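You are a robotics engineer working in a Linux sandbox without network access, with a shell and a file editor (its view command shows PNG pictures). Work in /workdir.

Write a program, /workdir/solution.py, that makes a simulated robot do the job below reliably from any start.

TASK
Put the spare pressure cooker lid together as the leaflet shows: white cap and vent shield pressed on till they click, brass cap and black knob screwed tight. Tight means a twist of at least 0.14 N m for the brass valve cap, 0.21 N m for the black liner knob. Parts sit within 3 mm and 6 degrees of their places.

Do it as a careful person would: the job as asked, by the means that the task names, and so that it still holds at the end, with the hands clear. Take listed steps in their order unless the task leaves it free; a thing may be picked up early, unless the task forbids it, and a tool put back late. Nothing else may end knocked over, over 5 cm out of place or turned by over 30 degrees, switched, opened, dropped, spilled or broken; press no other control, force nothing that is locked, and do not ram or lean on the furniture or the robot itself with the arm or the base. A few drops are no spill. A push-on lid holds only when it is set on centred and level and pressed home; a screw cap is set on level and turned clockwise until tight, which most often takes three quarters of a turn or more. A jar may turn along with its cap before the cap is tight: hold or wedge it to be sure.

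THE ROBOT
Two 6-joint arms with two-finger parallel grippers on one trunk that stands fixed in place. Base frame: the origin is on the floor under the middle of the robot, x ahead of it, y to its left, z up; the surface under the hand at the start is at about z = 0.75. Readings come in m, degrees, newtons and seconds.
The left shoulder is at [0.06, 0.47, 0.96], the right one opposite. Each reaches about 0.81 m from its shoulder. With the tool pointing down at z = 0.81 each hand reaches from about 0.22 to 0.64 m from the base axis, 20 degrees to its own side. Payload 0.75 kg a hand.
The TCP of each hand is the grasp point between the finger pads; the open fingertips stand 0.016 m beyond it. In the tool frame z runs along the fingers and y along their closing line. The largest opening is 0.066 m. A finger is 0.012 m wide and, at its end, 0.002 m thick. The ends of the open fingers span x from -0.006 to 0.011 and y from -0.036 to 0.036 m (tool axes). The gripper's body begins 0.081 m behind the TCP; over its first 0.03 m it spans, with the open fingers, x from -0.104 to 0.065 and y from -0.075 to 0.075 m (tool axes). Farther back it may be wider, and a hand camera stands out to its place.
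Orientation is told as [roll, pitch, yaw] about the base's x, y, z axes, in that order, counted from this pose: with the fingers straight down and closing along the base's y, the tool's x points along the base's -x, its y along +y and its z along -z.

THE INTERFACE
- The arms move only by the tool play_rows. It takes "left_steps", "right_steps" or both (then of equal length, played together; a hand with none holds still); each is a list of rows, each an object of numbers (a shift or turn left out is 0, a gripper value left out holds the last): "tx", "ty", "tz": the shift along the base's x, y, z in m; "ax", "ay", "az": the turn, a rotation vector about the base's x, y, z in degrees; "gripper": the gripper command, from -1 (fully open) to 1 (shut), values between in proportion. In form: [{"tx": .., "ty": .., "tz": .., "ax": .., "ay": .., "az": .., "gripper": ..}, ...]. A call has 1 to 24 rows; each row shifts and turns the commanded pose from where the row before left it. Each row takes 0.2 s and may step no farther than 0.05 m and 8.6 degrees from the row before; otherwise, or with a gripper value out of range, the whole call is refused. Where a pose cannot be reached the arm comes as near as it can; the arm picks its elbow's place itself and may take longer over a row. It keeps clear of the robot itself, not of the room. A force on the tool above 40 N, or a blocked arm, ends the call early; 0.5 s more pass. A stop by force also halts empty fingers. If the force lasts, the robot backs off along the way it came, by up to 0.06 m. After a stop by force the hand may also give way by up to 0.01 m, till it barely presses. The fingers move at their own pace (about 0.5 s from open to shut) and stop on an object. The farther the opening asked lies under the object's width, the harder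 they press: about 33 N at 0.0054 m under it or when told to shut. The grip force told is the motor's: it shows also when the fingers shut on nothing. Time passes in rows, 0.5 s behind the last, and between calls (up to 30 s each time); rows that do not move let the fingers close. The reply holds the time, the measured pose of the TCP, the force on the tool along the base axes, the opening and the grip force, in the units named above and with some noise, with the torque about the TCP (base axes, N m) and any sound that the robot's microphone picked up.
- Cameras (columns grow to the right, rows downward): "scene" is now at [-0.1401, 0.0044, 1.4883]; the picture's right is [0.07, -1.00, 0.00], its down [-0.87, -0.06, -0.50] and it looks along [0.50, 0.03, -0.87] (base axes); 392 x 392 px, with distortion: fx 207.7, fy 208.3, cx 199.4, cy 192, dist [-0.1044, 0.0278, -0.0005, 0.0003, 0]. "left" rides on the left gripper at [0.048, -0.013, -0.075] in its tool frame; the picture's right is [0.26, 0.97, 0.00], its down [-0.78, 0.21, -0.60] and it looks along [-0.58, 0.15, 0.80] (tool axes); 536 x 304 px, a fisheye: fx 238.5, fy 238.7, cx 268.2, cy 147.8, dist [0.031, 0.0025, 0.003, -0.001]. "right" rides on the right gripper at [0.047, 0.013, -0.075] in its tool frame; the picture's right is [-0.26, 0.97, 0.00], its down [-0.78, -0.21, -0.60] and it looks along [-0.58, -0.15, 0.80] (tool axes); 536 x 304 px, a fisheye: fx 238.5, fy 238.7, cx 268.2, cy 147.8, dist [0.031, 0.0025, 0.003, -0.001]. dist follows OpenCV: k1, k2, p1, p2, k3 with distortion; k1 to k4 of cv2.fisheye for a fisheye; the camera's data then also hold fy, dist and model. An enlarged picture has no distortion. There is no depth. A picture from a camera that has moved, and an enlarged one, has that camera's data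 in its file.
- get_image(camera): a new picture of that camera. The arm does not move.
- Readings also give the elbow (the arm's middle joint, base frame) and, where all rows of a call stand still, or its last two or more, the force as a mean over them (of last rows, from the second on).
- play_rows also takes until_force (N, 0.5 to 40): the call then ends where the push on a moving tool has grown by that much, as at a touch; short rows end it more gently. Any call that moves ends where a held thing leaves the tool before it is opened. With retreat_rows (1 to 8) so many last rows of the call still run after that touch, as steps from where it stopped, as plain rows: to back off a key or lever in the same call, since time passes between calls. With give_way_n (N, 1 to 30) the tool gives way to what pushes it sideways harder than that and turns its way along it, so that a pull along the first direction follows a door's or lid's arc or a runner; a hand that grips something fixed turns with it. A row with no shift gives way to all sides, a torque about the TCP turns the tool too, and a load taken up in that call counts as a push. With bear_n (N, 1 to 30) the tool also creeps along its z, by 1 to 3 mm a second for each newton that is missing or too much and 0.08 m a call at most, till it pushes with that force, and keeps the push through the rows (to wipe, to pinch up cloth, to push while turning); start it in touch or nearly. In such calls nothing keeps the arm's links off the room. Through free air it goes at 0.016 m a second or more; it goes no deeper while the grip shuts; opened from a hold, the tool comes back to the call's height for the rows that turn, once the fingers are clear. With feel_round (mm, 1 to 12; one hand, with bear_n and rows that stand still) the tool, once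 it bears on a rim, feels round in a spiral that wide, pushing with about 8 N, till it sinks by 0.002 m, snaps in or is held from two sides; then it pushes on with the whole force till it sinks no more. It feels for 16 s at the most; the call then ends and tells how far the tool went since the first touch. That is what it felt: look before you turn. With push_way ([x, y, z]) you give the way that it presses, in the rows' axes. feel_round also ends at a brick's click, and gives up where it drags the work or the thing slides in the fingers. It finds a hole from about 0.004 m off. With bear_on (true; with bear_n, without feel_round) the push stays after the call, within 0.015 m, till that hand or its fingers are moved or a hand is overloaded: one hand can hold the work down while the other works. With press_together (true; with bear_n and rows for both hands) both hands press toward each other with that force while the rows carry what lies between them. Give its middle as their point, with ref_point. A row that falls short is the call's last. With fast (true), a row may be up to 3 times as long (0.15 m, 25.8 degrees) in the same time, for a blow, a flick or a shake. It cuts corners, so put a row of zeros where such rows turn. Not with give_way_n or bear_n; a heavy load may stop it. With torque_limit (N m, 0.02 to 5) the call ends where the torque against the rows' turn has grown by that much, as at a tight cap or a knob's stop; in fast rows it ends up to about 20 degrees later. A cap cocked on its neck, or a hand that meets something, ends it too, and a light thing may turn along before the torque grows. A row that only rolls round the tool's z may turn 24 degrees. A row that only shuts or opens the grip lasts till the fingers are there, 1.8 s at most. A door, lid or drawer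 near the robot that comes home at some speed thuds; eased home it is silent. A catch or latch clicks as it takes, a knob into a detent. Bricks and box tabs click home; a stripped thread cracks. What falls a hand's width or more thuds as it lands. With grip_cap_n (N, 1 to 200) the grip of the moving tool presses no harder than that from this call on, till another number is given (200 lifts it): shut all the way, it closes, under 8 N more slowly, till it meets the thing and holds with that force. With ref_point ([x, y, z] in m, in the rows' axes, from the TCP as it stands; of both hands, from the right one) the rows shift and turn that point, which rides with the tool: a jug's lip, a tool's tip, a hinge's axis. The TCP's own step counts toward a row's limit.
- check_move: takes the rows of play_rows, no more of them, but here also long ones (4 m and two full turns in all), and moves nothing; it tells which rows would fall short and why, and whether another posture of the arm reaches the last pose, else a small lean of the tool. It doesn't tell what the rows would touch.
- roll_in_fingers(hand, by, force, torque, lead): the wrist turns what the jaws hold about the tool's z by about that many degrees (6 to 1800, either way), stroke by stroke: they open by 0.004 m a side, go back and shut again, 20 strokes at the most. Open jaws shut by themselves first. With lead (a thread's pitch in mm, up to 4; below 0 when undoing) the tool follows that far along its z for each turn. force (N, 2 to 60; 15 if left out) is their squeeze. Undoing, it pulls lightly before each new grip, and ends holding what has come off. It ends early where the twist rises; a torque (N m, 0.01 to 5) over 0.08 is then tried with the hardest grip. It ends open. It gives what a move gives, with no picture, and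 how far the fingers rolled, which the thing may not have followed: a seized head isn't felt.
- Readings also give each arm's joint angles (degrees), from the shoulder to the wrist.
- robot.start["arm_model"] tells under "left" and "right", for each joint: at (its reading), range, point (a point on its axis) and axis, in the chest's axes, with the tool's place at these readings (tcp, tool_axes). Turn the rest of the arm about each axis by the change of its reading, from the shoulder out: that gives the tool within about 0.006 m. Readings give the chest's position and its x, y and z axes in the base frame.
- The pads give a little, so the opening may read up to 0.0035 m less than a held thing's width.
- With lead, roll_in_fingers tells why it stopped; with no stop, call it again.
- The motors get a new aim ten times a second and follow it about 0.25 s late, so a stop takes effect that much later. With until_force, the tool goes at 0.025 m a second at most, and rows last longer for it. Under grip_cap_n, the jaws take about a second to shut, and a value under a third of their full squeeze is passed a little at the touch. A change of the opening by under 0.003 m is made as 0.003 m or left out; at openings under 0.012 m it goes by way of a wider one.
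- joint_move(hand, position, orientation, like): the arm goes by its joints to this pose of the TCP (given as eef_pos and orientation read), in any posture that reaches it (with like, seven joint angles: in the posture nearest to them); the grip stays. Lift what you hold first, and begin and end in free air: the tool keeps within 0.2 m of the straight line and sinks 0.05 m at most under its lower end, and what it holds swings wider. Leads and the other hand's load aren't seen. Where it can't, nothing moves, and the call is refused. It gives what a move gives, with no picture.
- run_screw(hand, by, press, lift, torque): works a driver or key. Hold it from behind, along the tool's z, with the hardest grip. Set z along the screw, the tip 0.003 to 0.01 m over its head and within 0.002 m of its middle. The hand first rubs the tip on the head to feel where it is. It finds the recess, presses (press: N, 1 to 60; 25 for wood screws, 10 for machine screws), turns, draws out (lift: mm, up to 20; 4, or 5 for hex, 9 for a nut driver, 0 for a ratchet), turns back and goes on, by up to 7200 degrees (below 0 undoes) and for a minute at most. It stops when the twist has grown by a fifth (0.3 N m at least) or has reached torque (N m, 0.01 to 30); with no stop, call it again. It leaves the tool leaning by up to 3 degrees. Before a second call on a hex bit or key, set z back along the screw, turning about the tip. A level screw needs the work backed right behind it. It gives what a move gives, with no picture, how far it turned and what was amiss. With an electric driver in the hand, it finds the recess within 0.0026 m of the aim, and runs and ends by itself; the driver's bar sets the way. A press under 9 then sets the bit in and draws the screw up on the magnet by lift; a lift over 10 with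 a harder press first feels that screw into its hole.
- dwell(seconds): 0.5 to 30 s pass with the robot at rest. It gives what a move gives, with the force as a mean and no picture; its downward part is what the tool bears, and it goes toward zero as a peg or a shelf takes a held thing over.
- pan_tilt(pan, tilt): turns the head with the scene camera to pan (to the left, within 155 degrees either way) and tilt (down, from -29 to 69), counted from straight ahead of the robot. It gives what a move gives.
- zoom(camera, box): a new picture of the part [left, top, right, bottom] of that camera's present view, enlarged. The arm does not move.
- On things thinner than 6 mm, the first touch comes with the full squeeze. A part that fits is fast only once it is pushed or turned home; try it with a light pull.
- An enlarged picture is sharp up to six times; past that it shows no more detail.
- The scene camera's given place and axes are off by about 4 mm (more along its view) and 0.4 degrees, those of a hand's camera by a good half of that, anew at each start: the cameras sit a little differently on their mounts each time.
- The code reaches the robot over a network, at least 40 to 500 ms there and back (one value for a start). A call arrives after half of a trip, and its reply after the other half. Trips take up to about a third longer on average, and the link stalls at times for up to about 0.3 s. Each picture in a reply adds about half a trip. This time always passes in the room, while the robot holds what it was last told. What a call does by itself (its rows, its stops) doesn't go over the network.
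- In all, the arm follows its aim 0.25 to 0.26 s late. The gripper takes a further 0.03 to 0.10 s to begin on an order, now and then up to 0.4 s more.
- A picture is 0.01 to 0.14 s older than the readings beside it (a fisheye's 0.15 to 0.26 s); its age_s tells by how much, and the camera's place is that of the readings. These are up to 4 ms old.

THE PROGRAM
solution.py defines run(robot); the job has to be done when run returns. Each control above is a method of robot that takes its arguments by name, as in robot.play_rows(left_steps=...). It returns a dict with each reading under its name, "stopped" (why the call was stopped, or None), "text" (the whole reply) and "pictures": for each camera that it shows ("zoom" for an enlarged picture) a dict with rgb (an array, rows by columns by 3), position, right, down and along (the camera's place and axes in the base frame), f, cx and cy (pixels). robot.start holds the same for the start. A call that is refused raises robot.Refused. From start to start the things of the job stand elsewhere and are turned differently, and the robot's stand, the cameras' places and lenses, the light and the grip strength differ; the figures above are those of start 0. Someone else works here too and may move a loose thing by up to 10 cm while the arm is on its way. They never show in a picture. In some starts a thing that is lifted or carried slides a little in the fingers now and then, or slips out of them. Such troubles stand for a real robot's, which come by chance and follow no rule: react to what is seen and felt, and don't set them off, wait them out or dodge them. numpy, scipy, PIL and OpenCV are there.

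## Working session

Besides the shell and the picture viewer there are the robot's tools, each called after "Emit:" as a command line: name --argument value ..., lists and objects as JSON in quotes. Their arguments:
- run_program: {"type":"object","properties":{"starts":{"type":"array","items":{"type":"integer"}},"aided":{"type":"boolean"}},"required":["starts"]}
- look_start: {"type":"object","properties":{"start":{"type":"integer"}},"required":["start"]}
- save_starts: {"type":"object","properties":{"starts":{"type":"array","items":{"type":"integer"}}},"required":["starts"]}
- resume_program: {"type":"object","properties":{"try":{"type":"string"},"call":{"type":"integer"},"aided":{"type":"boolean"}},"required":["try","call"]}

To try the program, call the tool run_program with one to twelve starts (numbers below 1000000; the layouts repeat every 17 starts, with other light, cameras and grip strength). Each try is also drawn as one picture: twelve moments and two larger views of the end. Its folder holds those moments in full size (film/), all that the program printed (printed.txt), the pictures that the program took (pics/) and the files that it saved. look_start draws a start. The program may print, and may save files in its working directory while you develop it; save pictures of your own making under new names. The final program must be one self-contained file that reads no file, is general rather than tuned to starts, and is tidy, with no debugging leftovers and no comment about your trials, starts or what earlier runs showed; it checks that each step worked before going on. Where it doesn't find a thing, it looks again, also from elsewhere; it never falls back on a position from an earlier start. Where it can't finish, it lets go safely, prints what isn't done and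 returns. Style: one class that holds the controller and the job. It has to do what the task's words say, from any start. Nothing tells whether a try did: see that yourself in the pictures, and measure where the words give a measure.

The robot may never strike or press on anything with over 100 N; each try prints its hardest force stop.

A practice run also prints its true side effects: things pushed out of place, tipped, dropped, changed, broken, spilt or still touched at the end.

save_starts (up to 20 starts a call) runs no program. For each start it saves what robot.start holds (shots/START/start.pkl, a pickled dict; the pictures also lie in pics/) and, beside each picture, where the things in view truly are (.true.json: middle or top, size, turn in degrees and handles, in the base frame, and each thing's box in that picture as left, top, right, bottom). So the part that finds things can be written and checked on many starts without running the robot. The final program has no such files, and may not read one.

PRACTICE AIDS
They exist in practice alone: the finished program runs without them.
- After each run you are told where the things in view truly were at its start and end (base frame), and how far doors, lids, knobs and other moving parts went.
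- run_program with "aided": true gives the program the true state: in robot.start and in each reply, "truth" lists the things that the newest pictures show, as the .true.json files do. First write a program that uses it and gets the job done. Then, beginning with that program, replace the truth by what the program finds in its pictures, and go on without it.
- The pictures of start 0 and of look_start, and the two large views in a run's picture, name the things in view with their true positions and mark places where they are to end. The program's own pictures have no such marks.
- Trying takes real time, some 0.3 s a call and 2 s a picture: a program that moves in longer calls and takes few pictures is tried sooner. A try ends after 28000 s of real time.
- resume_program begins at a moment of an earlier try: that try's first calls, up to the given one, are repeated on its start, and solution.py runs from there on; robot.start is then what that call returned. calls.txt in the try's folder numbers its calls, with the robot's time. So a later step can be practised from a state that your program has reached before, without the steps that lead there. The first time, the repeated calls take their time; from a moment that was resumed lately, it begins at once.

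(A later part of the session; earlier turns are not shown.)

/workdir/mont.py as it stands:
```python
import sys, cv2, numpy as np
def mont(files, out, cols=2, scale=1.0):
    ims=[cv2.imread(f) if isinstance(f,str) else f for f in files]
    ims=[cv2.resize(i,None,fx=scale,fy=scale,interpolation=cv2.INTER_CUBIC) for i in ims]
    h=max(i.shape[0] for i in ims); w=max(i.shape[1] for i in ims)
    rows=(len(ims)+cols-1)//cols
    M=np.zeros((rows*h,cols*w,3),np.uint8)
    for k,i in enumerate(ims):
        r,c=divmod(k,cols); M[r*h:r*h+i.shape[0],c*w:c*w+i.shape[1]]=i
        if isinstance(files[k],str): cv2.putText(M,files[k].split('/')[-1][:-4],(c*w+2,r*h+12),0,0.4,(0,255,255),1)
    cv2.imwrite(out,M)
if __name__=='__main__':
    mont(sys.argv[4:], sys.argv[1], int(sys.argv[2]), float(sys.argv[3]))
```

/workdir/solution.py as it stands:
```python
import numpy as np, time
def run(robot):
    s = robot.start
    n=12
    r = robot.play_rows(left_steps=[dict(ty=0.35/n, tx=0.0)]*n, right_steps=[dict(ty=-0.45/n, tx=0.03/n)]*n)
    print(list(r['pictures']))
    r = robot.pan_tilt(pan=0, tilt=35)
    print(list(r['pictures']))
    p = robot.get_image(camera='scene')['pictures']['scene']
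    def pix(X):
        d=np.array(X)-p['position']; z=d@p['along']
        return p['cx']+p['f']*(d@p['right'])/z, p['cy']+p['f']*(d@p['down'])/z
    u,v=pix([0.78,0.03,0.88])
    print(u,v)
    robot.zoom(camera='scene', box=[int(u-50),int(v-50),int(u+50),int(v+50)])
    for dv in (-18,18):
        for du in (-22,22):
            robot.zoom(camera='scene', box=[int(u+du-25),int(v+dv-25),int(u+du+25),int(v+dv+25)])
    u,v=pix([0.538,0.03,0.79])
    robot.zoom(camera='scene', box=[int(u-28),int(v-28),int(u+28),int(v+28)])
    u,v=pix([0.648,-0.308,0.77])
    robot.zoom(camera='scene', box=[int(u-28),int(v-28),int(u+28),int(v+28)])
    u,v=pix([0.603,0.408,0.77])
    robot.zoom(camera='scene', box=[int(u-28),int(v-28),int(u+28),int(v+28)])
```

View /workdir/tmp/b.png

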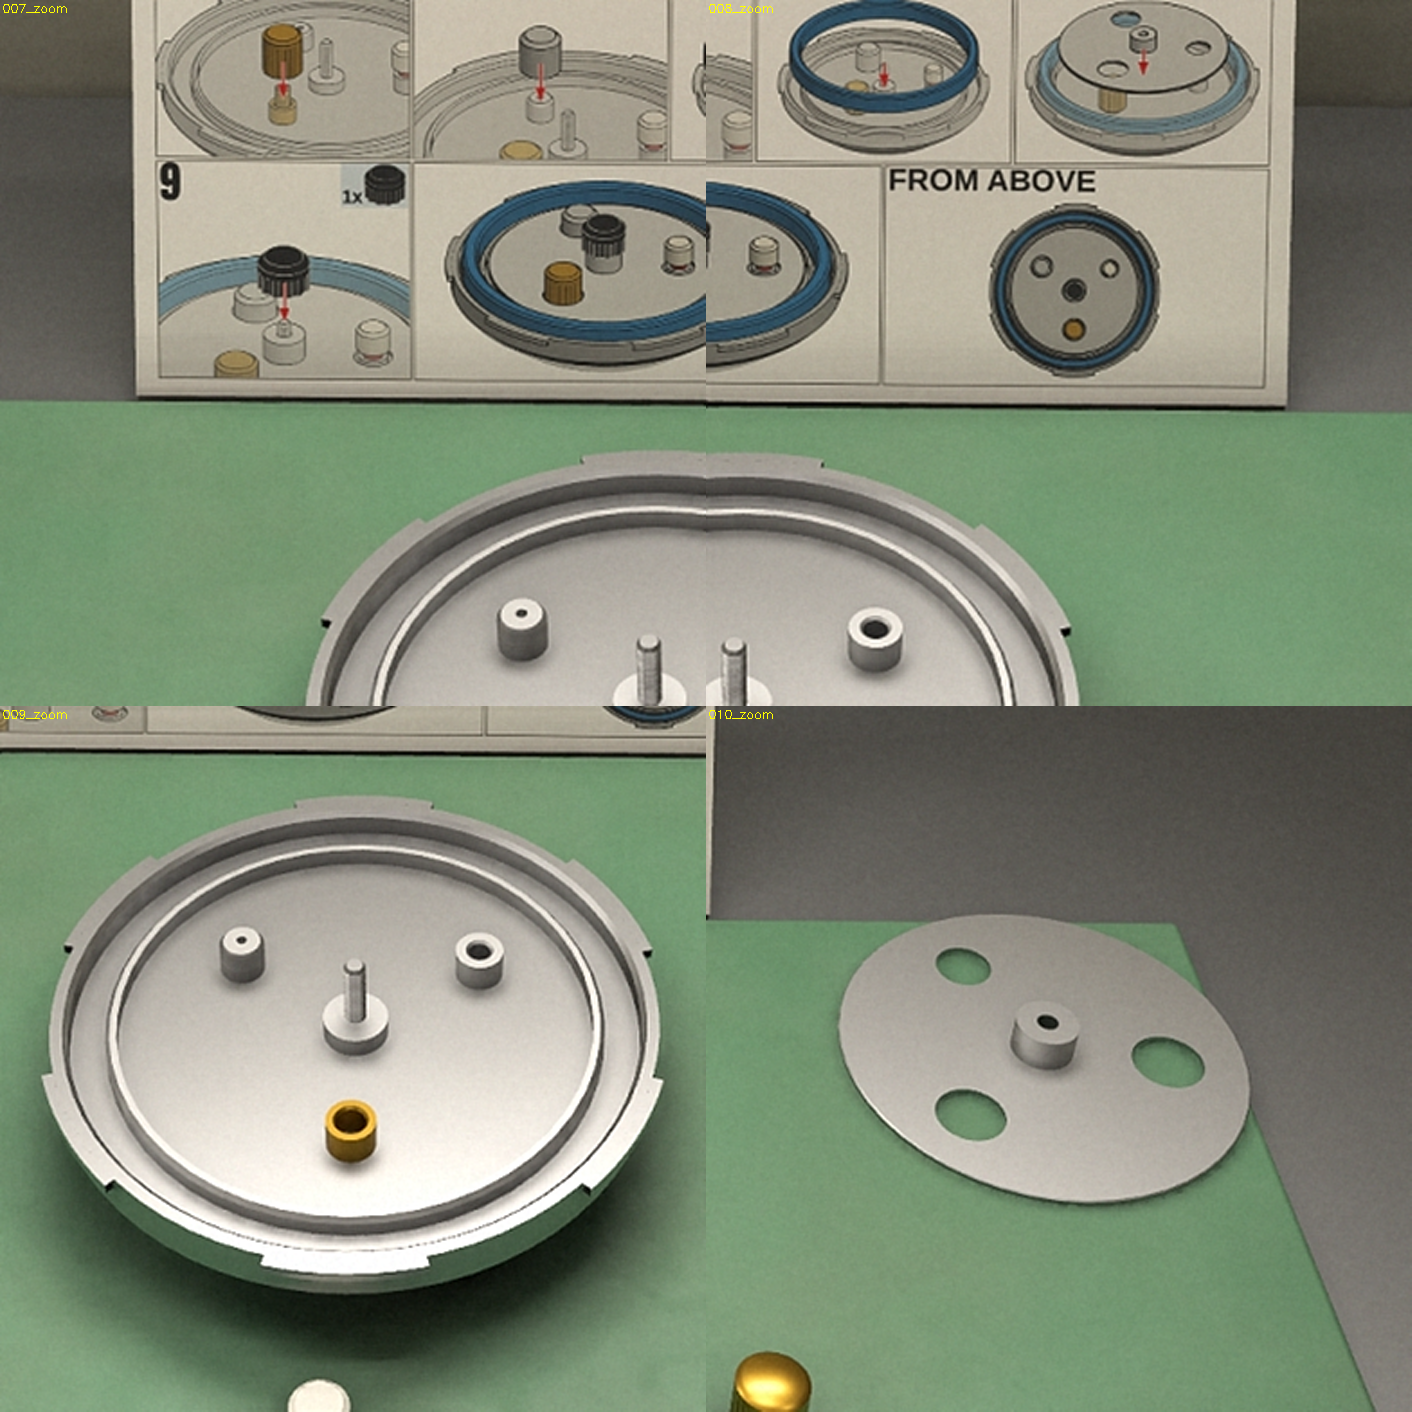

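View /workdir/tmp/c.png

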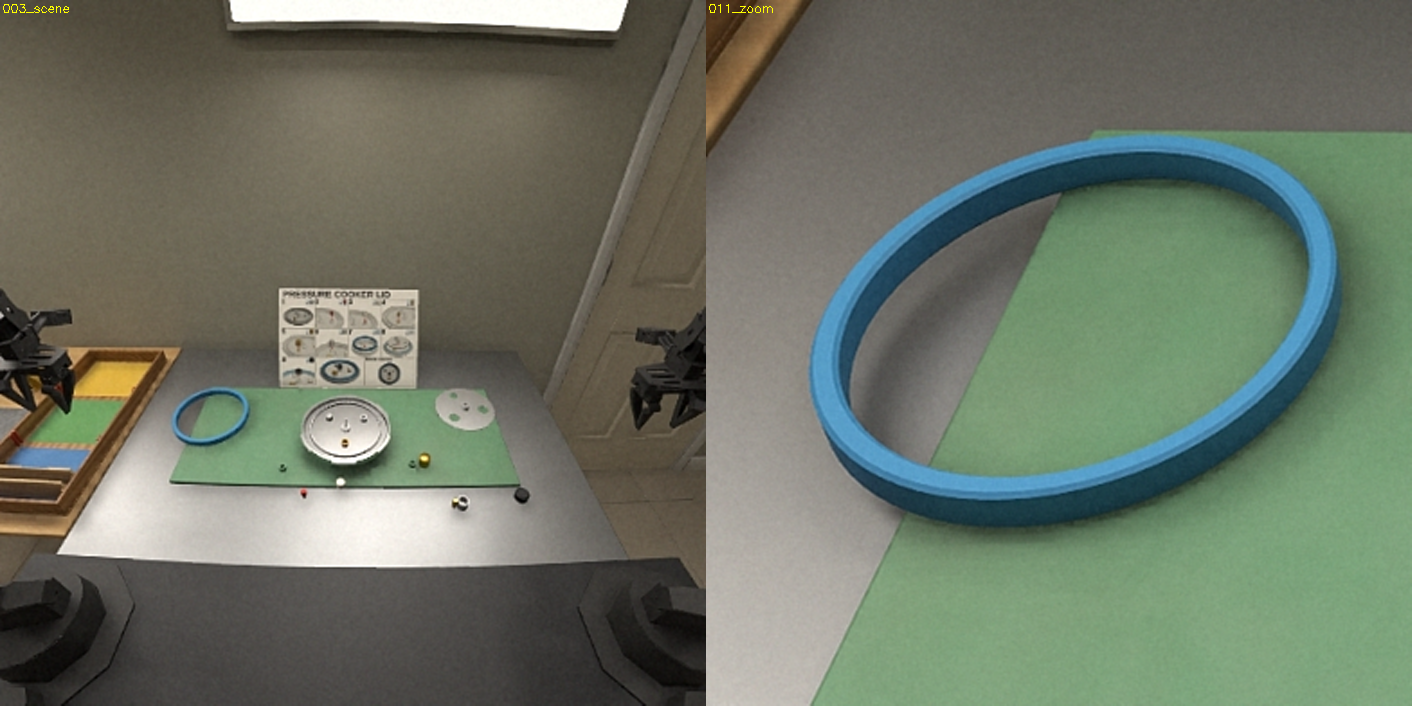

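```bash
cd /workdir; mkdir -p exp; cat > exp/lib0.py <<'EOF'
import numpy as np, pickle, cv2, time
from scipy.spatial.transform import Rotation as Rot
R0=np.diag([-1.,1.,-1.])
SH={'left':np.array([0.06,0.47,0.96]),'right':np.array([0.06,-0.47,0.96])}
def rz(a): return Rot.from_euler('z',a,degrees=True).as_matrix()
def ry(a): return Rot.from_euler('y',a,degrees=True).as_matrix()
def rx(a): return Rot.from_euler('x',a,degrees=True).as_matrix()
def tool(head,tilt): return rz(head)@ry(-tilt)@R0
def heading(hand,p): d=np.array(p)-SH[hand]; return np.degrees(np.arctan2(d[1],d[0]))
class X:
    def __init__(s,robot):
        s.robot=robot; s.r=dict(robot.start); s.f=open('log.txt','w'); s.data=[]; s.truth={t['name']:t for t in robot.start.get('truth',[])}
    def log(s,*a): print(*a,file=s.f,flush=True)
    def call(s,name,**k):
        r=getattr(s.robot,name)(**k); s.r.update(r)
        for t in r.get('truth',[]) or []: s.truth[t['name']]=t
        s.data.append((name,k,{a:b for a,b in r.items() if a!='pictures'},{c:{a:b for a,b in p.items() if a!='rgb'} for c,p in r['pictures'].items()}))
        if r.get('stopped'): s.log('STOPPED',name,r['stopped'])
        return r
    def save(s): pickle.dump(s.data,open('data.pkl','wb'))
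    def pose(s,h): return np.array(s.r[h+'_eef_pos']), Rot.from_euler('xyz',s.r[h+'_orientation'],degrees=True).as_matrix()@R0
    def rows(s,d,rv,n,**k): return [dict(tx=d[0]/n,ty=d[1]/n,tz=d[2]/n,ax=rv[0]/n,ay=rv[1]/n,az=rv[2]/n,**k) for _ in range(n)]
    def move(s,h,p,R=None,step=0.03,**k):
        p0,Rc=s.pose(h); d=np.array(p)-p0
        rv=np.zeros(3) if R is None else Rot.from_matrix(R@Rc.T).as_rotvec(degrees=True)
        n=int(max(1,np.ceil(np.linalg.norm(d)/step),np.ceil(np.linalg.norm(rv)/7)))
        rows=s.rows(d,rv,n)
        for i in range(0,n,24):
            r=s.call('play_rows',**{h+'_steps':rows[i:i+24]},**k)
            if r['stopped']: break
        return r
    def show(s,h,tag=''):
        s.log(tag,s.r['time_s'],s.r[h+'_eef_pos'],s.r[h+'_orientation'],'F',s.r[h+'_contact_force'],'M',s.r[h+'_moment'],'w',s.r[h+'_width'],s.r[h+'_grip_force'],'q',s.r[h+'_joint angles'])
    def grip(s,h,g,**k): return s.call('play_rows',**{h+'_steps':[dict(gripper=g)]},**k)
EOF
cat > exp/e1.py <<'EOF'
def run(robot):
    x=X(robot); h='left'
    L=np.array(x.truth['spare cooker lid']['centre']); hd=heading(h,L)
    x.move('right',[0.3,-0.45,1.05])
    x.call('pan_tilt',pan=0,tilt=48)
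    for z,t,dh in ((0.95,30,0),(0.90,30,0),(0.87,30,0),(0.87,30,35),(0.87,30,-35),(0.87,22,0),(0.87,40,0)):
        p=[L[0],L[1],z]; R=tool(hd+dh,t)
        for i in range(3):
            x.move(h,p,R); x.show(h,f'{z} {t} {dh} {i}')
        x.call('get_image',camera=h)
        r=x.call('zoom',camera=h,box=[134,20,402,172])
    x.log(r['text'], x.data[-1][3])
    x.move(h,[L[0],L[1],0.87],tool(hd,30)); x.move(h,[L[0],L[1],0.87],tool(hd,30)); x.show(h)
    x.call('zoom',camera='scene',box=[130,110,230,210])
    for ax in ('tx','ty','tz'):
        for sg in (1,-1):
            for i in range(6):
                x.call('play_rows',left_steps=[{ax:sg*0.001}]); x.show(h,f'{ax}{sg}')
    # push test on the rim
    x.grip(h,1)
    u=np.array([np.cos(np.radians(hd)),np.sin(np.radians(hd)),0])
    p=L-u*0.15; p[2]=0.87; x.move(h,p,tool(hd,20)); p[2]=0.808; x.move(h,p); x.move(h,p); x.show(h,'pre')
    r=x.call('play_rows',left_steps=x.rows(u*0.06,np.zeros(3),20),until_force=15); x.show(h,'push'); x.log(r['text'])
    x.call('zoom',camera='scene',box=[130,130,230,230]); x.log(x.truth['spare cooker lid'])
    x.move(h,p-u*0.01)
    x.call('get_image',camera='scene')
    x.save()
EOF
cat exp/lib0.py exp/e1.py > solution.py
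```

```text
(no output)
```

Emit:
run_program --starts '[0]' --aided true

```text
start 0: the program ran to its end; ended at 72 s after 84 calls; force stops 0; side effects: none; picture: runs/005_start0/film.png
truly, at the start (base frame, m): red float middle [0.37, 0.121, 0.762], turned -53.0 degrees; safety valve plunger middle [0.347, -0.219, 0.763], turned -154.0 degrees; blue sealing ring middle [0.603, 0.408, 0.772], turned 79.0 degrees; aluminum liner plate middle [0.648, -0.308, 0.771], turned -8.0 degrees; white float cap middle [0.395, 0.038, 0.769], turned 148.0 degrees; brass valve cap middle [0.456, -0.164, 0.776], turned 66.0 degrees; vent shield middle [0.347, -0.237, 0.762], turned 35.0 degrees; black liner knob middle [0.366, -0.382, 0.76], turned -46.0 degrees; spare cooker lid middle [0.538, 0.03, 0.797], turned -90.0 degrees; green prep board middle [0.563, 0.03, 0.762], turned -90.0 degrees
truly, at the end (base frame, m): red float middle [0.37, 0.121, 0.762], turned -53.0 degrees; safety valve plunger middle [0.347, -0.219, 0.763], turned -154.0 degrees; blue sealing ring middle [0.603, 0.408, 0.772], turned 79.0 degrees; aluminum liner plate middle [0.648, -0.308, 0.771], turned -8.0 degrees; white float cap middle [0.395, 0.038, 0.769], turned 148.0 degrees; brass valve cap middle [0.456, -0.164, 0.776], turned 66.0 degrees; vent shield middle [0.347, -0.237, 0.762], turned 35.0 degrees; black liner knob middle [0.366, -0.382, 0.76], turned -46.0 degrees; spare cooker lid middle [0.538, 0.03, 0.797], turned -90.0 degrees; green prep board middle [0.563, 0.03, 0.762], turned -90.0 degrees; cooker lid leaflet middle [0.838, 0.03, 0.883], turned -90.0 degrees
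```

```bash
cd /workdir; d=$(ls -d runs/* | tail -1); ls $d $d/pics | tr '\n' ' '; cat $d/log.txt | cut -c1-420
```

```text
runs/005_start0: calls.txt data.pkl film film.png log.txt pics printed.txt solution.py  runs/005_start0/pics: 000_left.json 000_left.png 000_right.json 000_right.png 000_scene.json 000_scene.png 007_left.json 007_left.png 008_zoom.json 008_zoom.png 012_left.json 012_left.png 013_zoom.json 013_zoom.png 018_left.json 018_left.png 019_zoom.json 019_zoom.png 024_left.json 024_left.png 025_zoom.json 025_zoom.png 029_left.json 029_left.png 030_zoom.json 030_zoom.png 035_left.json 035_left.png 036_zoom.json 036_zoom.png 040_left.json 040_left.png 041_zoom.json 041_zoom.png 045_zoom.json 045_zoom.png 094_zoom.json 094_zoom.png 096_scene.json 096_scene.png 0.95 30 0 0 7.3 [0.5327, 0.0336, 0.9429] [-0.4, -28.9, -42.7] F [-11.1, 8.4, -1.0] M [0.25, 0.11, 0.01] w 0.0659 0.1 q [42.6, 42.9, 0.0, 51.2, 0.5, 57.1, -0.4]
0.95 30 0 1 8.2 [0.5397, 0.0281, 0.9508] [-0.2, -30.4, -42.6] F [-11.3, 9.9, -2.9] M [-0.19, -0.12, -0.03] w 0.0659 0.2 q [42.6, 44.1, 0.0, 48.0, 0.3, 57.6, -0.2]
0.95 30 0 2 9.0 [0.5396, 0.0288, 0.9487] [0.0, -30.2, -42.7] F [-0.1, -1.3, -0.4] M [-0.2, -0.08, -0.03] w 0.0659 0.0 q [42.6, 44.1, 0.0, 48.4, 0.1, 57.4, -0.2]
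0.9 30 0 0 10.2 [0.5391, 0.0296, 0.9084] [0.0, -30.6, -42.7] F [1.2, -0.9, 2.3] M [0.1, 0.11, 0.02] w 0.0659 0.1 q [42.6, 44.8, 0.0, 54.9, 0.1, 49.8, -0.2]
0.9 30 0 1 11.1 [0.539, 0.0306, 0.899] [0.0, -29.9, -42.3] F [0.8, -1.3, 1.6] M [-0.06, 0.01, 0.0] w 0.0659 0.1 q [42.6, 45.5, 0.0, 55.2, -0.1, 49.5, 0.2]
0.9 30 0 2 11.9 [0.5386, 0.0303, 0.8987] [0.0, -29.8, -42.7] F [-0.4, 0.9, 2.0] M [-0.11, -0.2, 0.0] w 0.0659 0.1 q [42.6, 45.5, 0.0, 55.3, 0.0, 49.5, -0.2]
0.87 30 0 0 13.1 [0.5376, 0.0294, 0.8704] [0.0, -29.9, -42.7] F [1.9, -3.0, 2.7] M [0.07, 0.14, 0.01] w 0.0659 0.1 q [42.7, 47.1, 0.0, 57.7, 0.1, 45.4, -0.1]
0.87 30 0 1 13.9 [0.5364, 0.0306, 0.8656] [0.0, -29.8, -42.7] F [5.2, -4.3, 2.3] M [0.14, 0.19, 0.02] w 0.0659 0.1 q [42.7, 47.1, 0.0, 58.6, 0.0, 44.5, -0.1]
0.87 30 0 2 15.0 [0.5354, 0.0313, 0.8649] [0.0, -29.3, -42.7] F [-2.6, 1.8, -1.3] M [-0.09, -0.05, -0.01] w 0.0659 0.0 q [42.7, 47.1, 0.0, 58.6, 0.0, 45.0, -0.1]
0.87 30 35 0 17.2 [0.5383, 0.0296, 0.8759] [0.5, -30.9, -7.9] F [-9.6, 11.4, -0.6] M [-0.17, -0.04, -0.08] w 0.0659 0.0 q [48.6, 52.4, 0.0, 46.9, -23.5, 58.8, 49.2]
0.87 30 35 1 18.1 [0.5368, 0.0292, 0.8711] [0.4, -30.1, -7.6] F [-8.6, 11.4, -0.2] M [-0.13, -0.18, -0.07] w 0.0659 0.1 q [48.7, 53.0, 0.0, 46.3, -22.8, 59.4, 49.1]
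0.87 30 35 2 19.0 [0.5381, 0.0299, 0.8651] [0.0, -30.0, -7.7] F [-1.2, 0.9, -0.4] M [-0.1, -0.04, -0.05] w 0.0659 0.0 q [48.4, 53.0, 0.0, 47.5, -22.6, 57.9, 49.0]
0.87 30 -35 0 22.0 [0.5381, 0.031, 0.8734] [-1.6, -30.0, -77.0] F [-12.5, 8.1, -1.0] M [-0.01, -0.21, 0.06] w 0.0659 0.0 q [36.5, 53.4, 0.0, 45.1, 23.3, 61.0, -48.7]
0.87 30 -35 1 22.8 [0.5403, 0.0309, 0.8704] [-0.5, -29.9, -77.1] F [5.7, -2.8, 1.0] M [0.02, 0.21, -0.06] w 0.0659 0.3 q [36.6, 53.5, 0.0, 45.5, 22.5, 59.7, -48.5]
0.87 30 -35 2 23.5 [0.537, 0.0303, 0.8612] [-0.3, -29.6, -77.5] F [10.7, -7.9, -0.1] M [0.14, 0.06, -0.1] w 0.0659 0.1 q [36.9, 53.5, 0.0, 47.2, 22.5, 58.3, -49.1]
0.87 22 0 0 25.9 [0.5382, 0.029, 0.8788] [1.2, -22.4, -43.5] F [-13.1, 11.6, -1.1] M [-0.19, -0.11, -0.01] w 0.0659 0.1 q [43.0, 53.1, 0.0, 42.4, -1.1, 62.1, 0.0]
0.87 22 0 1 26.7 [0.5377, 0.0277, 0.8737] [0.4, -22.2, -42.9] F [0.2, -1.9, 3.0] M [0.21, 0.12, -0.03] w 0.0659 0.0 q [42.9, 53.7, 0.0, 42.2, -0.5, 61.9, 0.3]
0.87 22 0 2 27.6 [0.5388, 0.0306, 0.8693] [-0.3, -22.0, -42.1] F [2.2, -1.5, 1.7] M [0.12, -0.01, 0.02] w 0.0659 0.0 q [42.5, 53.7, 0.0, 43.0, 0.1, 61.3, 0.3]
0.87 40 0 0 29.1 [0.5361, 0.0336, 0.8501] [0.1, -37.8, -42.8] F [10.7, -9.1, -3.7] M [0.02, 0.12, -0.02] w 0.0659 0.0 q [42.5, 44.1, 0.0, 70.8, 0.1, 27.4, -0.4]
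0.87 40 0 1 29.9 [0.5394, 0.0308, 0.8709] [0.1, -40.4, -42.7] F [10.7, -9.6, -3.5] M [0.2, 0.08, -0.03] w 0.0659 0.0 q [42.5, 42.2, 0.0, 71.2, 0.0, 26.2, -0.2]
0.87 40 0 2 30.7 [0.5365, 0.0299, 0.8699] [-0.1, -39.9, -42.5] F [1.6, -1.5, -4.6] M [-0.18, -0.11, 0.01] w 0.0659 0.0 q [42.7, 42.1, 0.0, 71.2, -0.2, 26.8, 0.3]
1.63 times; it has an f, cx and cy of its own {'zoom': {'position': array([0.4668, 0.0778, 0.8975]), 'right': array([ 0.5078,  0.8457, -0.1641]), 'down': array([0.2961, 0.0076, 0.9551]), 'along': array([ 0.8091, -0.5335, -0.2465]), 'f': 388.5, 'cx': 268.3, 'cy': 373.8, 'age_s': 0.194}}
 32.9 [0.5364, 0.0287, 0.8692] [0.0, -29.6, -43.1] F [-10.2, 9.0, -0.8] M [-0.11, -0.23, -0.05] w 0.0659 0.0 q [42.7, 47.3, 0.0, 57.5, 0.2, 45.6, -0.5]
tx1 33.8 [0.5376, 0.0288, 0.8689] [0.0, -29.6, -43.0] F [-10.6, 9.1, -0.1] M [-0.12, -0.22, -0.04] w 0.0659 0.1 q [42.7, 47.6, 0.0, 57.1, 0.2, 45.8, -0.5]
tx1 34.6 [0.539, 0.0281, 0.8687] [0.0, -29.6, -42.9] F [-11.1, 8.6, -0.3] M [-0.11, -0.19, -0.05] w 0.0659 0.2 q [42.6, 47.9, 0.0, 56.4, 0.2, 46.1, -0.5]
tx1 35.4 [0.5397, 0.0282, 0.8686] [0.0, -29.6, -42.9] F [-10.6, 9.1, 0.5] M [-0.09, -0.23, 0.0] w 0.0659 0.0 q [42.6, 48.1, 0.0, 56.2, 0.3, 46.2, -0.5]
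tx1 36.2 [0.54, 0.0281, 0.8686] [0.0, -29.6, -42.9] F [-10.5, 9.1, 1.0] M [-0.09, -0.23, -0.02] w 0.0659 0.0 q [42.6, 48.2, 0.0, 56.0, 0.3, 46.3, -0.6]
tx1 37.0 [0.5422, 0.0278, 0.8692] [0.0, -29.6, -42.9] F [-10.8, 9.7, -0.1] M [-0.07, -0.21, -0.02] w 0.0659 0.1 q [42.4, 48.5, 0.0, 55.1, 0.4, 46.8, -0.7]
tx1 37.8 [0.543, 0.0278, 0.8694] [0.0, -29.6, -42.9] F [-10.2, 9.3, 0.0] M [-0.09, -0.24, 0.0] w 0.0659 0.2 q [42.4, 48.7, 0.0, 54.8, 0.4, 47.0, -0.8]
tx-1 38.6 [0.5431, 0.0278, 0.8694] [0.0, -29.6, -42.9] F [-3.2, 2.3, 0.5] M [0.03, -0.02, -0.03] w 0.0659 0.1 q [42.4, 48.7, 0.0, 54.8, 0.4, 47.0, -0.8]
tx-1 39.4 [0.5431, 0.0279, 0.8693] [0.0, -29.6, -42.9] F [4.2, -4.4, 2.2] M [0.17, 0.16, 0.0] w 0.0659 0.1 q [42.4, 48.7, 0.0, 54.8, 0.4, 47.0, -0.8]
tx-1 40.2 [0.5419, 0.0289, 0.866] [0.0, -29.3, -42.9] F [5.3, -5.8, 0.9] M [0.16, 0.17, 0.0] w 0.0659 0.0 q [42.4, 48.7, 0.0, 55.4, 0.4, 46.6, -0.8]
tx-1 41.0 [0.5419, 0.029, 0.8658] [0.0, -29.3, -42.9] F [5.4, -4.3, 0.5] M [0.14, 0.16, 0.01] w 0.0659 0.0 q [42.4, 48.7, 0.0, 55.4, 0.4, 46.6, -0.8]
tx-1 41.8 [0.5401, 0.0295, 0.8621] [-0.1, -29.0, -42.8] F [7.6, -6.8, -0.1] M [0.11, 0.2, -0.02] w 0.0659 0.1 q [42.4, 48.7, 0.0, 56.1, 0.4, 46.3, -0.6]
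tx-1 42.6 [0.5388, 0.0306, 0.8591] [-0.1, -28.7, -42.8] F [9.7, -8.7, -0.7] M [0.1, 0.21, 0.02] w 0.0659 0.1 q [42.4, 48.7, 0.0, 56.7, 0.4, 46.0, -0.6]
ty1 43.4 [0.5387, 0.0306, 0.8591] [-0.1, -28.7, -42.8] F [8.3, -8.6, -0.8] M [0.05, 0.2, 0.0] w 0.0659 0.1 q [42.5, 48.6, 0.0, 56.7, 0.4, 46.0, -0.6]
ty1 44.2 [0.5385, 0.0307, 0.8587] [-0.1, -28.7, -42.8] F [9.3, -8.4, -0.8] M [0.16, 0.21, -0.01] w 0.0659 0.0 q [42.5, 48.6, 0.0, 56.8, 0.4, 45.9, -0.6]
ty1 45.0 [0.5374, 0.0318, 0.8561] [-0.1, -28.4, -42.8] F [10.1, -10.6, -1.5] M [0.18, 0.17, 0.02] w 0.0659 0.1 q [42.5, 48.6, 0.0, 57.2, 0.4, 45.8, -0.6]
ty1 45.8 [0.5367, 0.0326, 0.8542] [-0.1, -28.3, -42.8] F [11.3, -11.4, -2.6] M [0.18, 0.13, 0.02] w 0.0659 0.1 q [42.5, 48.6, 0.0, 57.6, 0.4, 45.6, -0.7]
ty1 46.6 [0.5361, 0.0339, 0.8522] [-0.1, -28.1, -42.9] F [13.6, -12.5, -2.1] M [0.21, 0.13, -0.03] w 0.0659 0.1 q [42.4, 48.5, 0.0, 58.0, 0.4, 45.4, -0.8]
ty1 47.4 [0.5368, 0.0348, 0.8521] [-0.1, -28.1, -42.9] F [12.9, -12.6, -2.9] M [0.2, 0.13, -0.02] w 0.0659 0.1 q [42.3, 48.5, 0.0, 58.1, 0.5, 45.4, -0.9]
ty-1 48.2 [0.5369, 0.0348, 0.8523] [-0.1, -28.1, -42.9] F [8.3, -8.4, -3.2] M [0.09, 0.05, -0.01] w 0.0659 0.0 q [42.3, 48.5, 0.0, 58.1, 0.5, 45.4, -0.9]
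ty-1 49.0 [0.5369, 0.0348, 0.8526] [-0.1, -28.1, -42.9] F [4.0, -3.7, -3.7] M [0.02, 0.02, -0.01] w 0.0659 0.1 q [42.3, 48.5, 0.0, 58.1, 0.5, 45.4, -0.9]
ty-1 49.9 [0.5367, 0.0343, 0.8531] [-0.1, -28.1, -42.9] F [4.3, -2.9, -2.6] M [-0.01, 0.02, 0.0] w 0.0659 0.0 q [42.3, 48.4, 0.0, 58.1, 0.5, 45.4, -0.9]
ty-1 50.7 [0.5373, 0.0343, 0.8537] [-0.1, -28.2, -42.9] F [-3.1, 2.5, -2.3] M [-0.17, -0.15, -0.02] w 0.0659 0.0 q [42.3, 48.4, 0.0, 57.9, 0.5, 45.4, -0.9]
ty-1 51.5 [0.5371, 0.0331, 0.8552] [-0.2, -28.4, -42.8] F [-4.1, 3.7, -2.5] M [-0.19, -0.13, 0.02] w 0.0659 0.0 q [42.4, 48.4, 0.0, 57.7, 0.5, 45.5, -0.7]
ty-1 52.3 [0.5372, 0.033, 0.8556] [-0.2, -28.4, -42.7] F [-2.2, 3.0, -1.9] M [-0.13, -0.09, 0.02] w 0.0659 0.1 q [42.4, 48.4, 0.0, 57.7, 0.5, 45.5, -0.7]
tz1 53.1 [0.537, 0.0325, 0.8564] [-0.2, -28.4, -42.8] F [-3.4, 3.2, -2.0] M [-0.18, -0.13, 0.02] w 0.0659 0.1 q [42.4, 48.4, 0.0, 57.6, 0.4, 45.7, -0.6]
tz1 53.9 [0.5369, 0.0321, 0.8576] [-0.2, -28.4, -42.8] F [-2.4, 3.0, -2.2] M [-0.21, -0.16, 0.0] w 0.0659 0.1 q [42.4, 48.4, 0.0, 57.4, 0.4, 45.9, -0.6]
tz1 54.8 [0.5374, 0.032, 0.8586] [-0.1, -28.5, -42.8] F [-3.7, 3.1, -2.7] M [-0.21, -0.12, -0.02] w 0.0659 0.1 q [42.5, 48.4, 0.0, 57.2, 0.4, 46.0, -0.6]
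tz1 55.5 [0.5373, 0.032, 0.8588] [-0.1, -28.4, -42.8] F [-2.0, 1.4, -2.7] M [-0.2, -0.13, 0.0] w 0.0659 0.1 q [42.5, 48.4, 0.0, 57.2, 0.4, 46.1, -0.6]
tz1 56.3 [0.537, 0.0322, 0.8589] [-0.1, -28.3, -42.8] F [-1.4, 1.5, -3.6] M [-0.19, -0.15, 0.02] w 0.0659 0.0 q [42.5, 48.3, 0.0, 57.1, 0.4, 46.3, -0.6]
tz1 57.1 [0.5369, 0.032, 0.86] [-0.2, -28.3, -42.8] F [-2.7, 2.8, -2.1] M [-0.21, -0.14, -0.01] w 0.0659 0.2 q [42.5, 48.3, 0.0, 56.9, 0.4, 46.5, -0.6]
tz-1 57.9 [0.537, 0.0319, 0.8604] [-0.1, -28.3, -42.8] F [-2.4, 1.6, -3.4] M [-0.18, -0.11, -0.02] w 0.0659 0.1 q [42.5, 48.3, 0.0, 56.9, 0.4, 46.5, -0.6]
tz-1 58.7 [0.5372, 0.0316, 0.8607] [-0.1, -28.3, -42.8] F [2.2, -2.0, -1.1] M [0.04, 0.15, 0.02] w 0.0659 0.0 q [42.5, 48.3, 0.0, 56.9, 0.4, 46.5, -0.6]
tz-1 59.5 [0.5373, 0.0315, 0.8609] [-0.1, -28.4, -42.8] F [2.0, -1.9, -2.1] M [0.11, 0.15, 0.0] w 0.0659 0.1 q [42.5, 48.3, 0.0, 56.9, 0.4, 46.5, -0.6]
tz-1 60.3 [0.5375, 0.0313, 0.8613] [-0.1, -28.6, -42.8] F [3.3, -2.7, -0.8] M [0.12, 0.23, 0.01] w 0.0659 0.1 q [42.5, 48.3, 0.0, 56.9, 0.4, 46.3, -0.6]
tz-1 61.1 [0.5375, 0.0312, 0.8615] [-0.1, -28.6, -42.8] F [-2.7, 2.1, -0.6] M [0.07, 0.13, 0.04] w 0.0659 0.0 q [42.5, 48.3, 0.0, 56.9, 0.4, 46.3, -0.6]
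tz-1 61.9 [0.5381, 0.0307, 0.8619] [-0.1, -28.8, -42.8] F [2.2, -2.9, -0.1] M [0.1, 0.22, 0.0] w 0.0659 0.0 q [42.5, 48.3, 0.0, 56.9, 0.4, 46.1, -0.6]
pre 66.9 [0.4279, 0.1325, 0.8082] [-0.1, -20.8, -42.7] F [0.4, -1.5, 2.4] M [0.12, 0.16, -0.07] w 0.0 25.9 q [42.5, 29.8, 0.0, 100.9, 0.4, 28.5, -0.7]
STOPPED play_rows stopped in row 15 (left hand): the force on the tool changed by as much as was asked; the commanded pose now lies on the row's line, as far along as the tool got
push 70.5 [0.4498, 0.1095, 0.7998] [-0.3, -19.8, -42.6] F [4.0, -3.6, -0.8] M [0.16, 0.17, 0.03] w 0.0 25.7 q [42.7, 35.8, 0.0, 91.2, 0.4, 33.1, -0.3]
time_s: 70.5
left_eef_pos: [0.4498, 0.1095, 0.7998]
left_orientation: [-0.3, -19.8, -42.6]
left_contact_force: [4.0, -3.6, -0.8]
left_moment: [0.16, 0.17, 0.03]
left_width: 0.0
left_grip_force: 25.7
left_joint angles: [42.7, 35.8, 0.0, 91.2, 0.4, 33.1, -0.3]
left_elbow: [0.225, 0.3182, 1.168]
right_eef_pos: [0.2998, -0.4497, 1.0536]
right_orientation: [0.1, 0.7, 0.1]
right_contact_force: [1.4, 0.9, -0.2]
right_moment: [0.01, 0.03, -0.01]
right_width: 0.0659
right_grip_force: 0.0
right_joint angles: [4.7, -21.9, 0.0, 113.3, 0.2, 89.4, 4.5]
right_elbow: [0.0039, -0.475, 1.2609]
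left joints allow a turn about the tool's z of: [170.0, -170.0]
chest position: [-0.0001, 0.0001, 0.9599]
chest axes: [[1.0, 0.0, 0.0], [0.0, 1.0, 0.0], [0.0, 0.0, 1.0]]
head pan, tilt: [-0.1, 48.1]
stopped in row 15 (left hand): the force on the tool changed by as much as was asked; the commanded pose now lies on the row's line, as far along as the tool got
{'name': 'spare cooker lid', 'centre': [0.538, 0.03, 0.797], 'size': [0.224, 0.224, 0.071], 'yaw': -90.0, 'tilt': 0, 'foot_top_z': [0.762, 0.833]}
```

```bash
cd /workdir/runs/005_start0/pics; python3 /workdir/mont.py /workdir/tmp/a.png 2 1.3 007_left.png 012_left.png 018_left.png 019_zoom.png 024_left.png 040_left.png; python3 /workdir/mont.py /workdir/tmp/b.png 3 1.3 045_zoom.png 094_zoom.png 096_scene.png; cat 018_left.json 019_zoom.json
```

```text
{"position": [0.47, 0.0749, 0.9073], "right": [0.4909, 0.8622, -0.1251], "down": [0.422, -0.1097, 0.8999], "along": [0.7622, -0.4945, -0.4178], "f": 238.5, "cx": 268.2, "cy": 147.8, "fy": 238.7, "dist": [0.031, 0.0025, 0.003, -0.001], "model": "fisheye", "age_s": 0.166}{"position": [0.47, 0.0749, 0.9073], "right": [0.4909, 0.8622, -0.1251], "down": [0.422, -0.1097, 0.8999], "along": [0.7622, -0.4945, -0.4177], "f": 388.5, "cx": 268.3, "cy": 373.8, "age_s": 0.173}
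```

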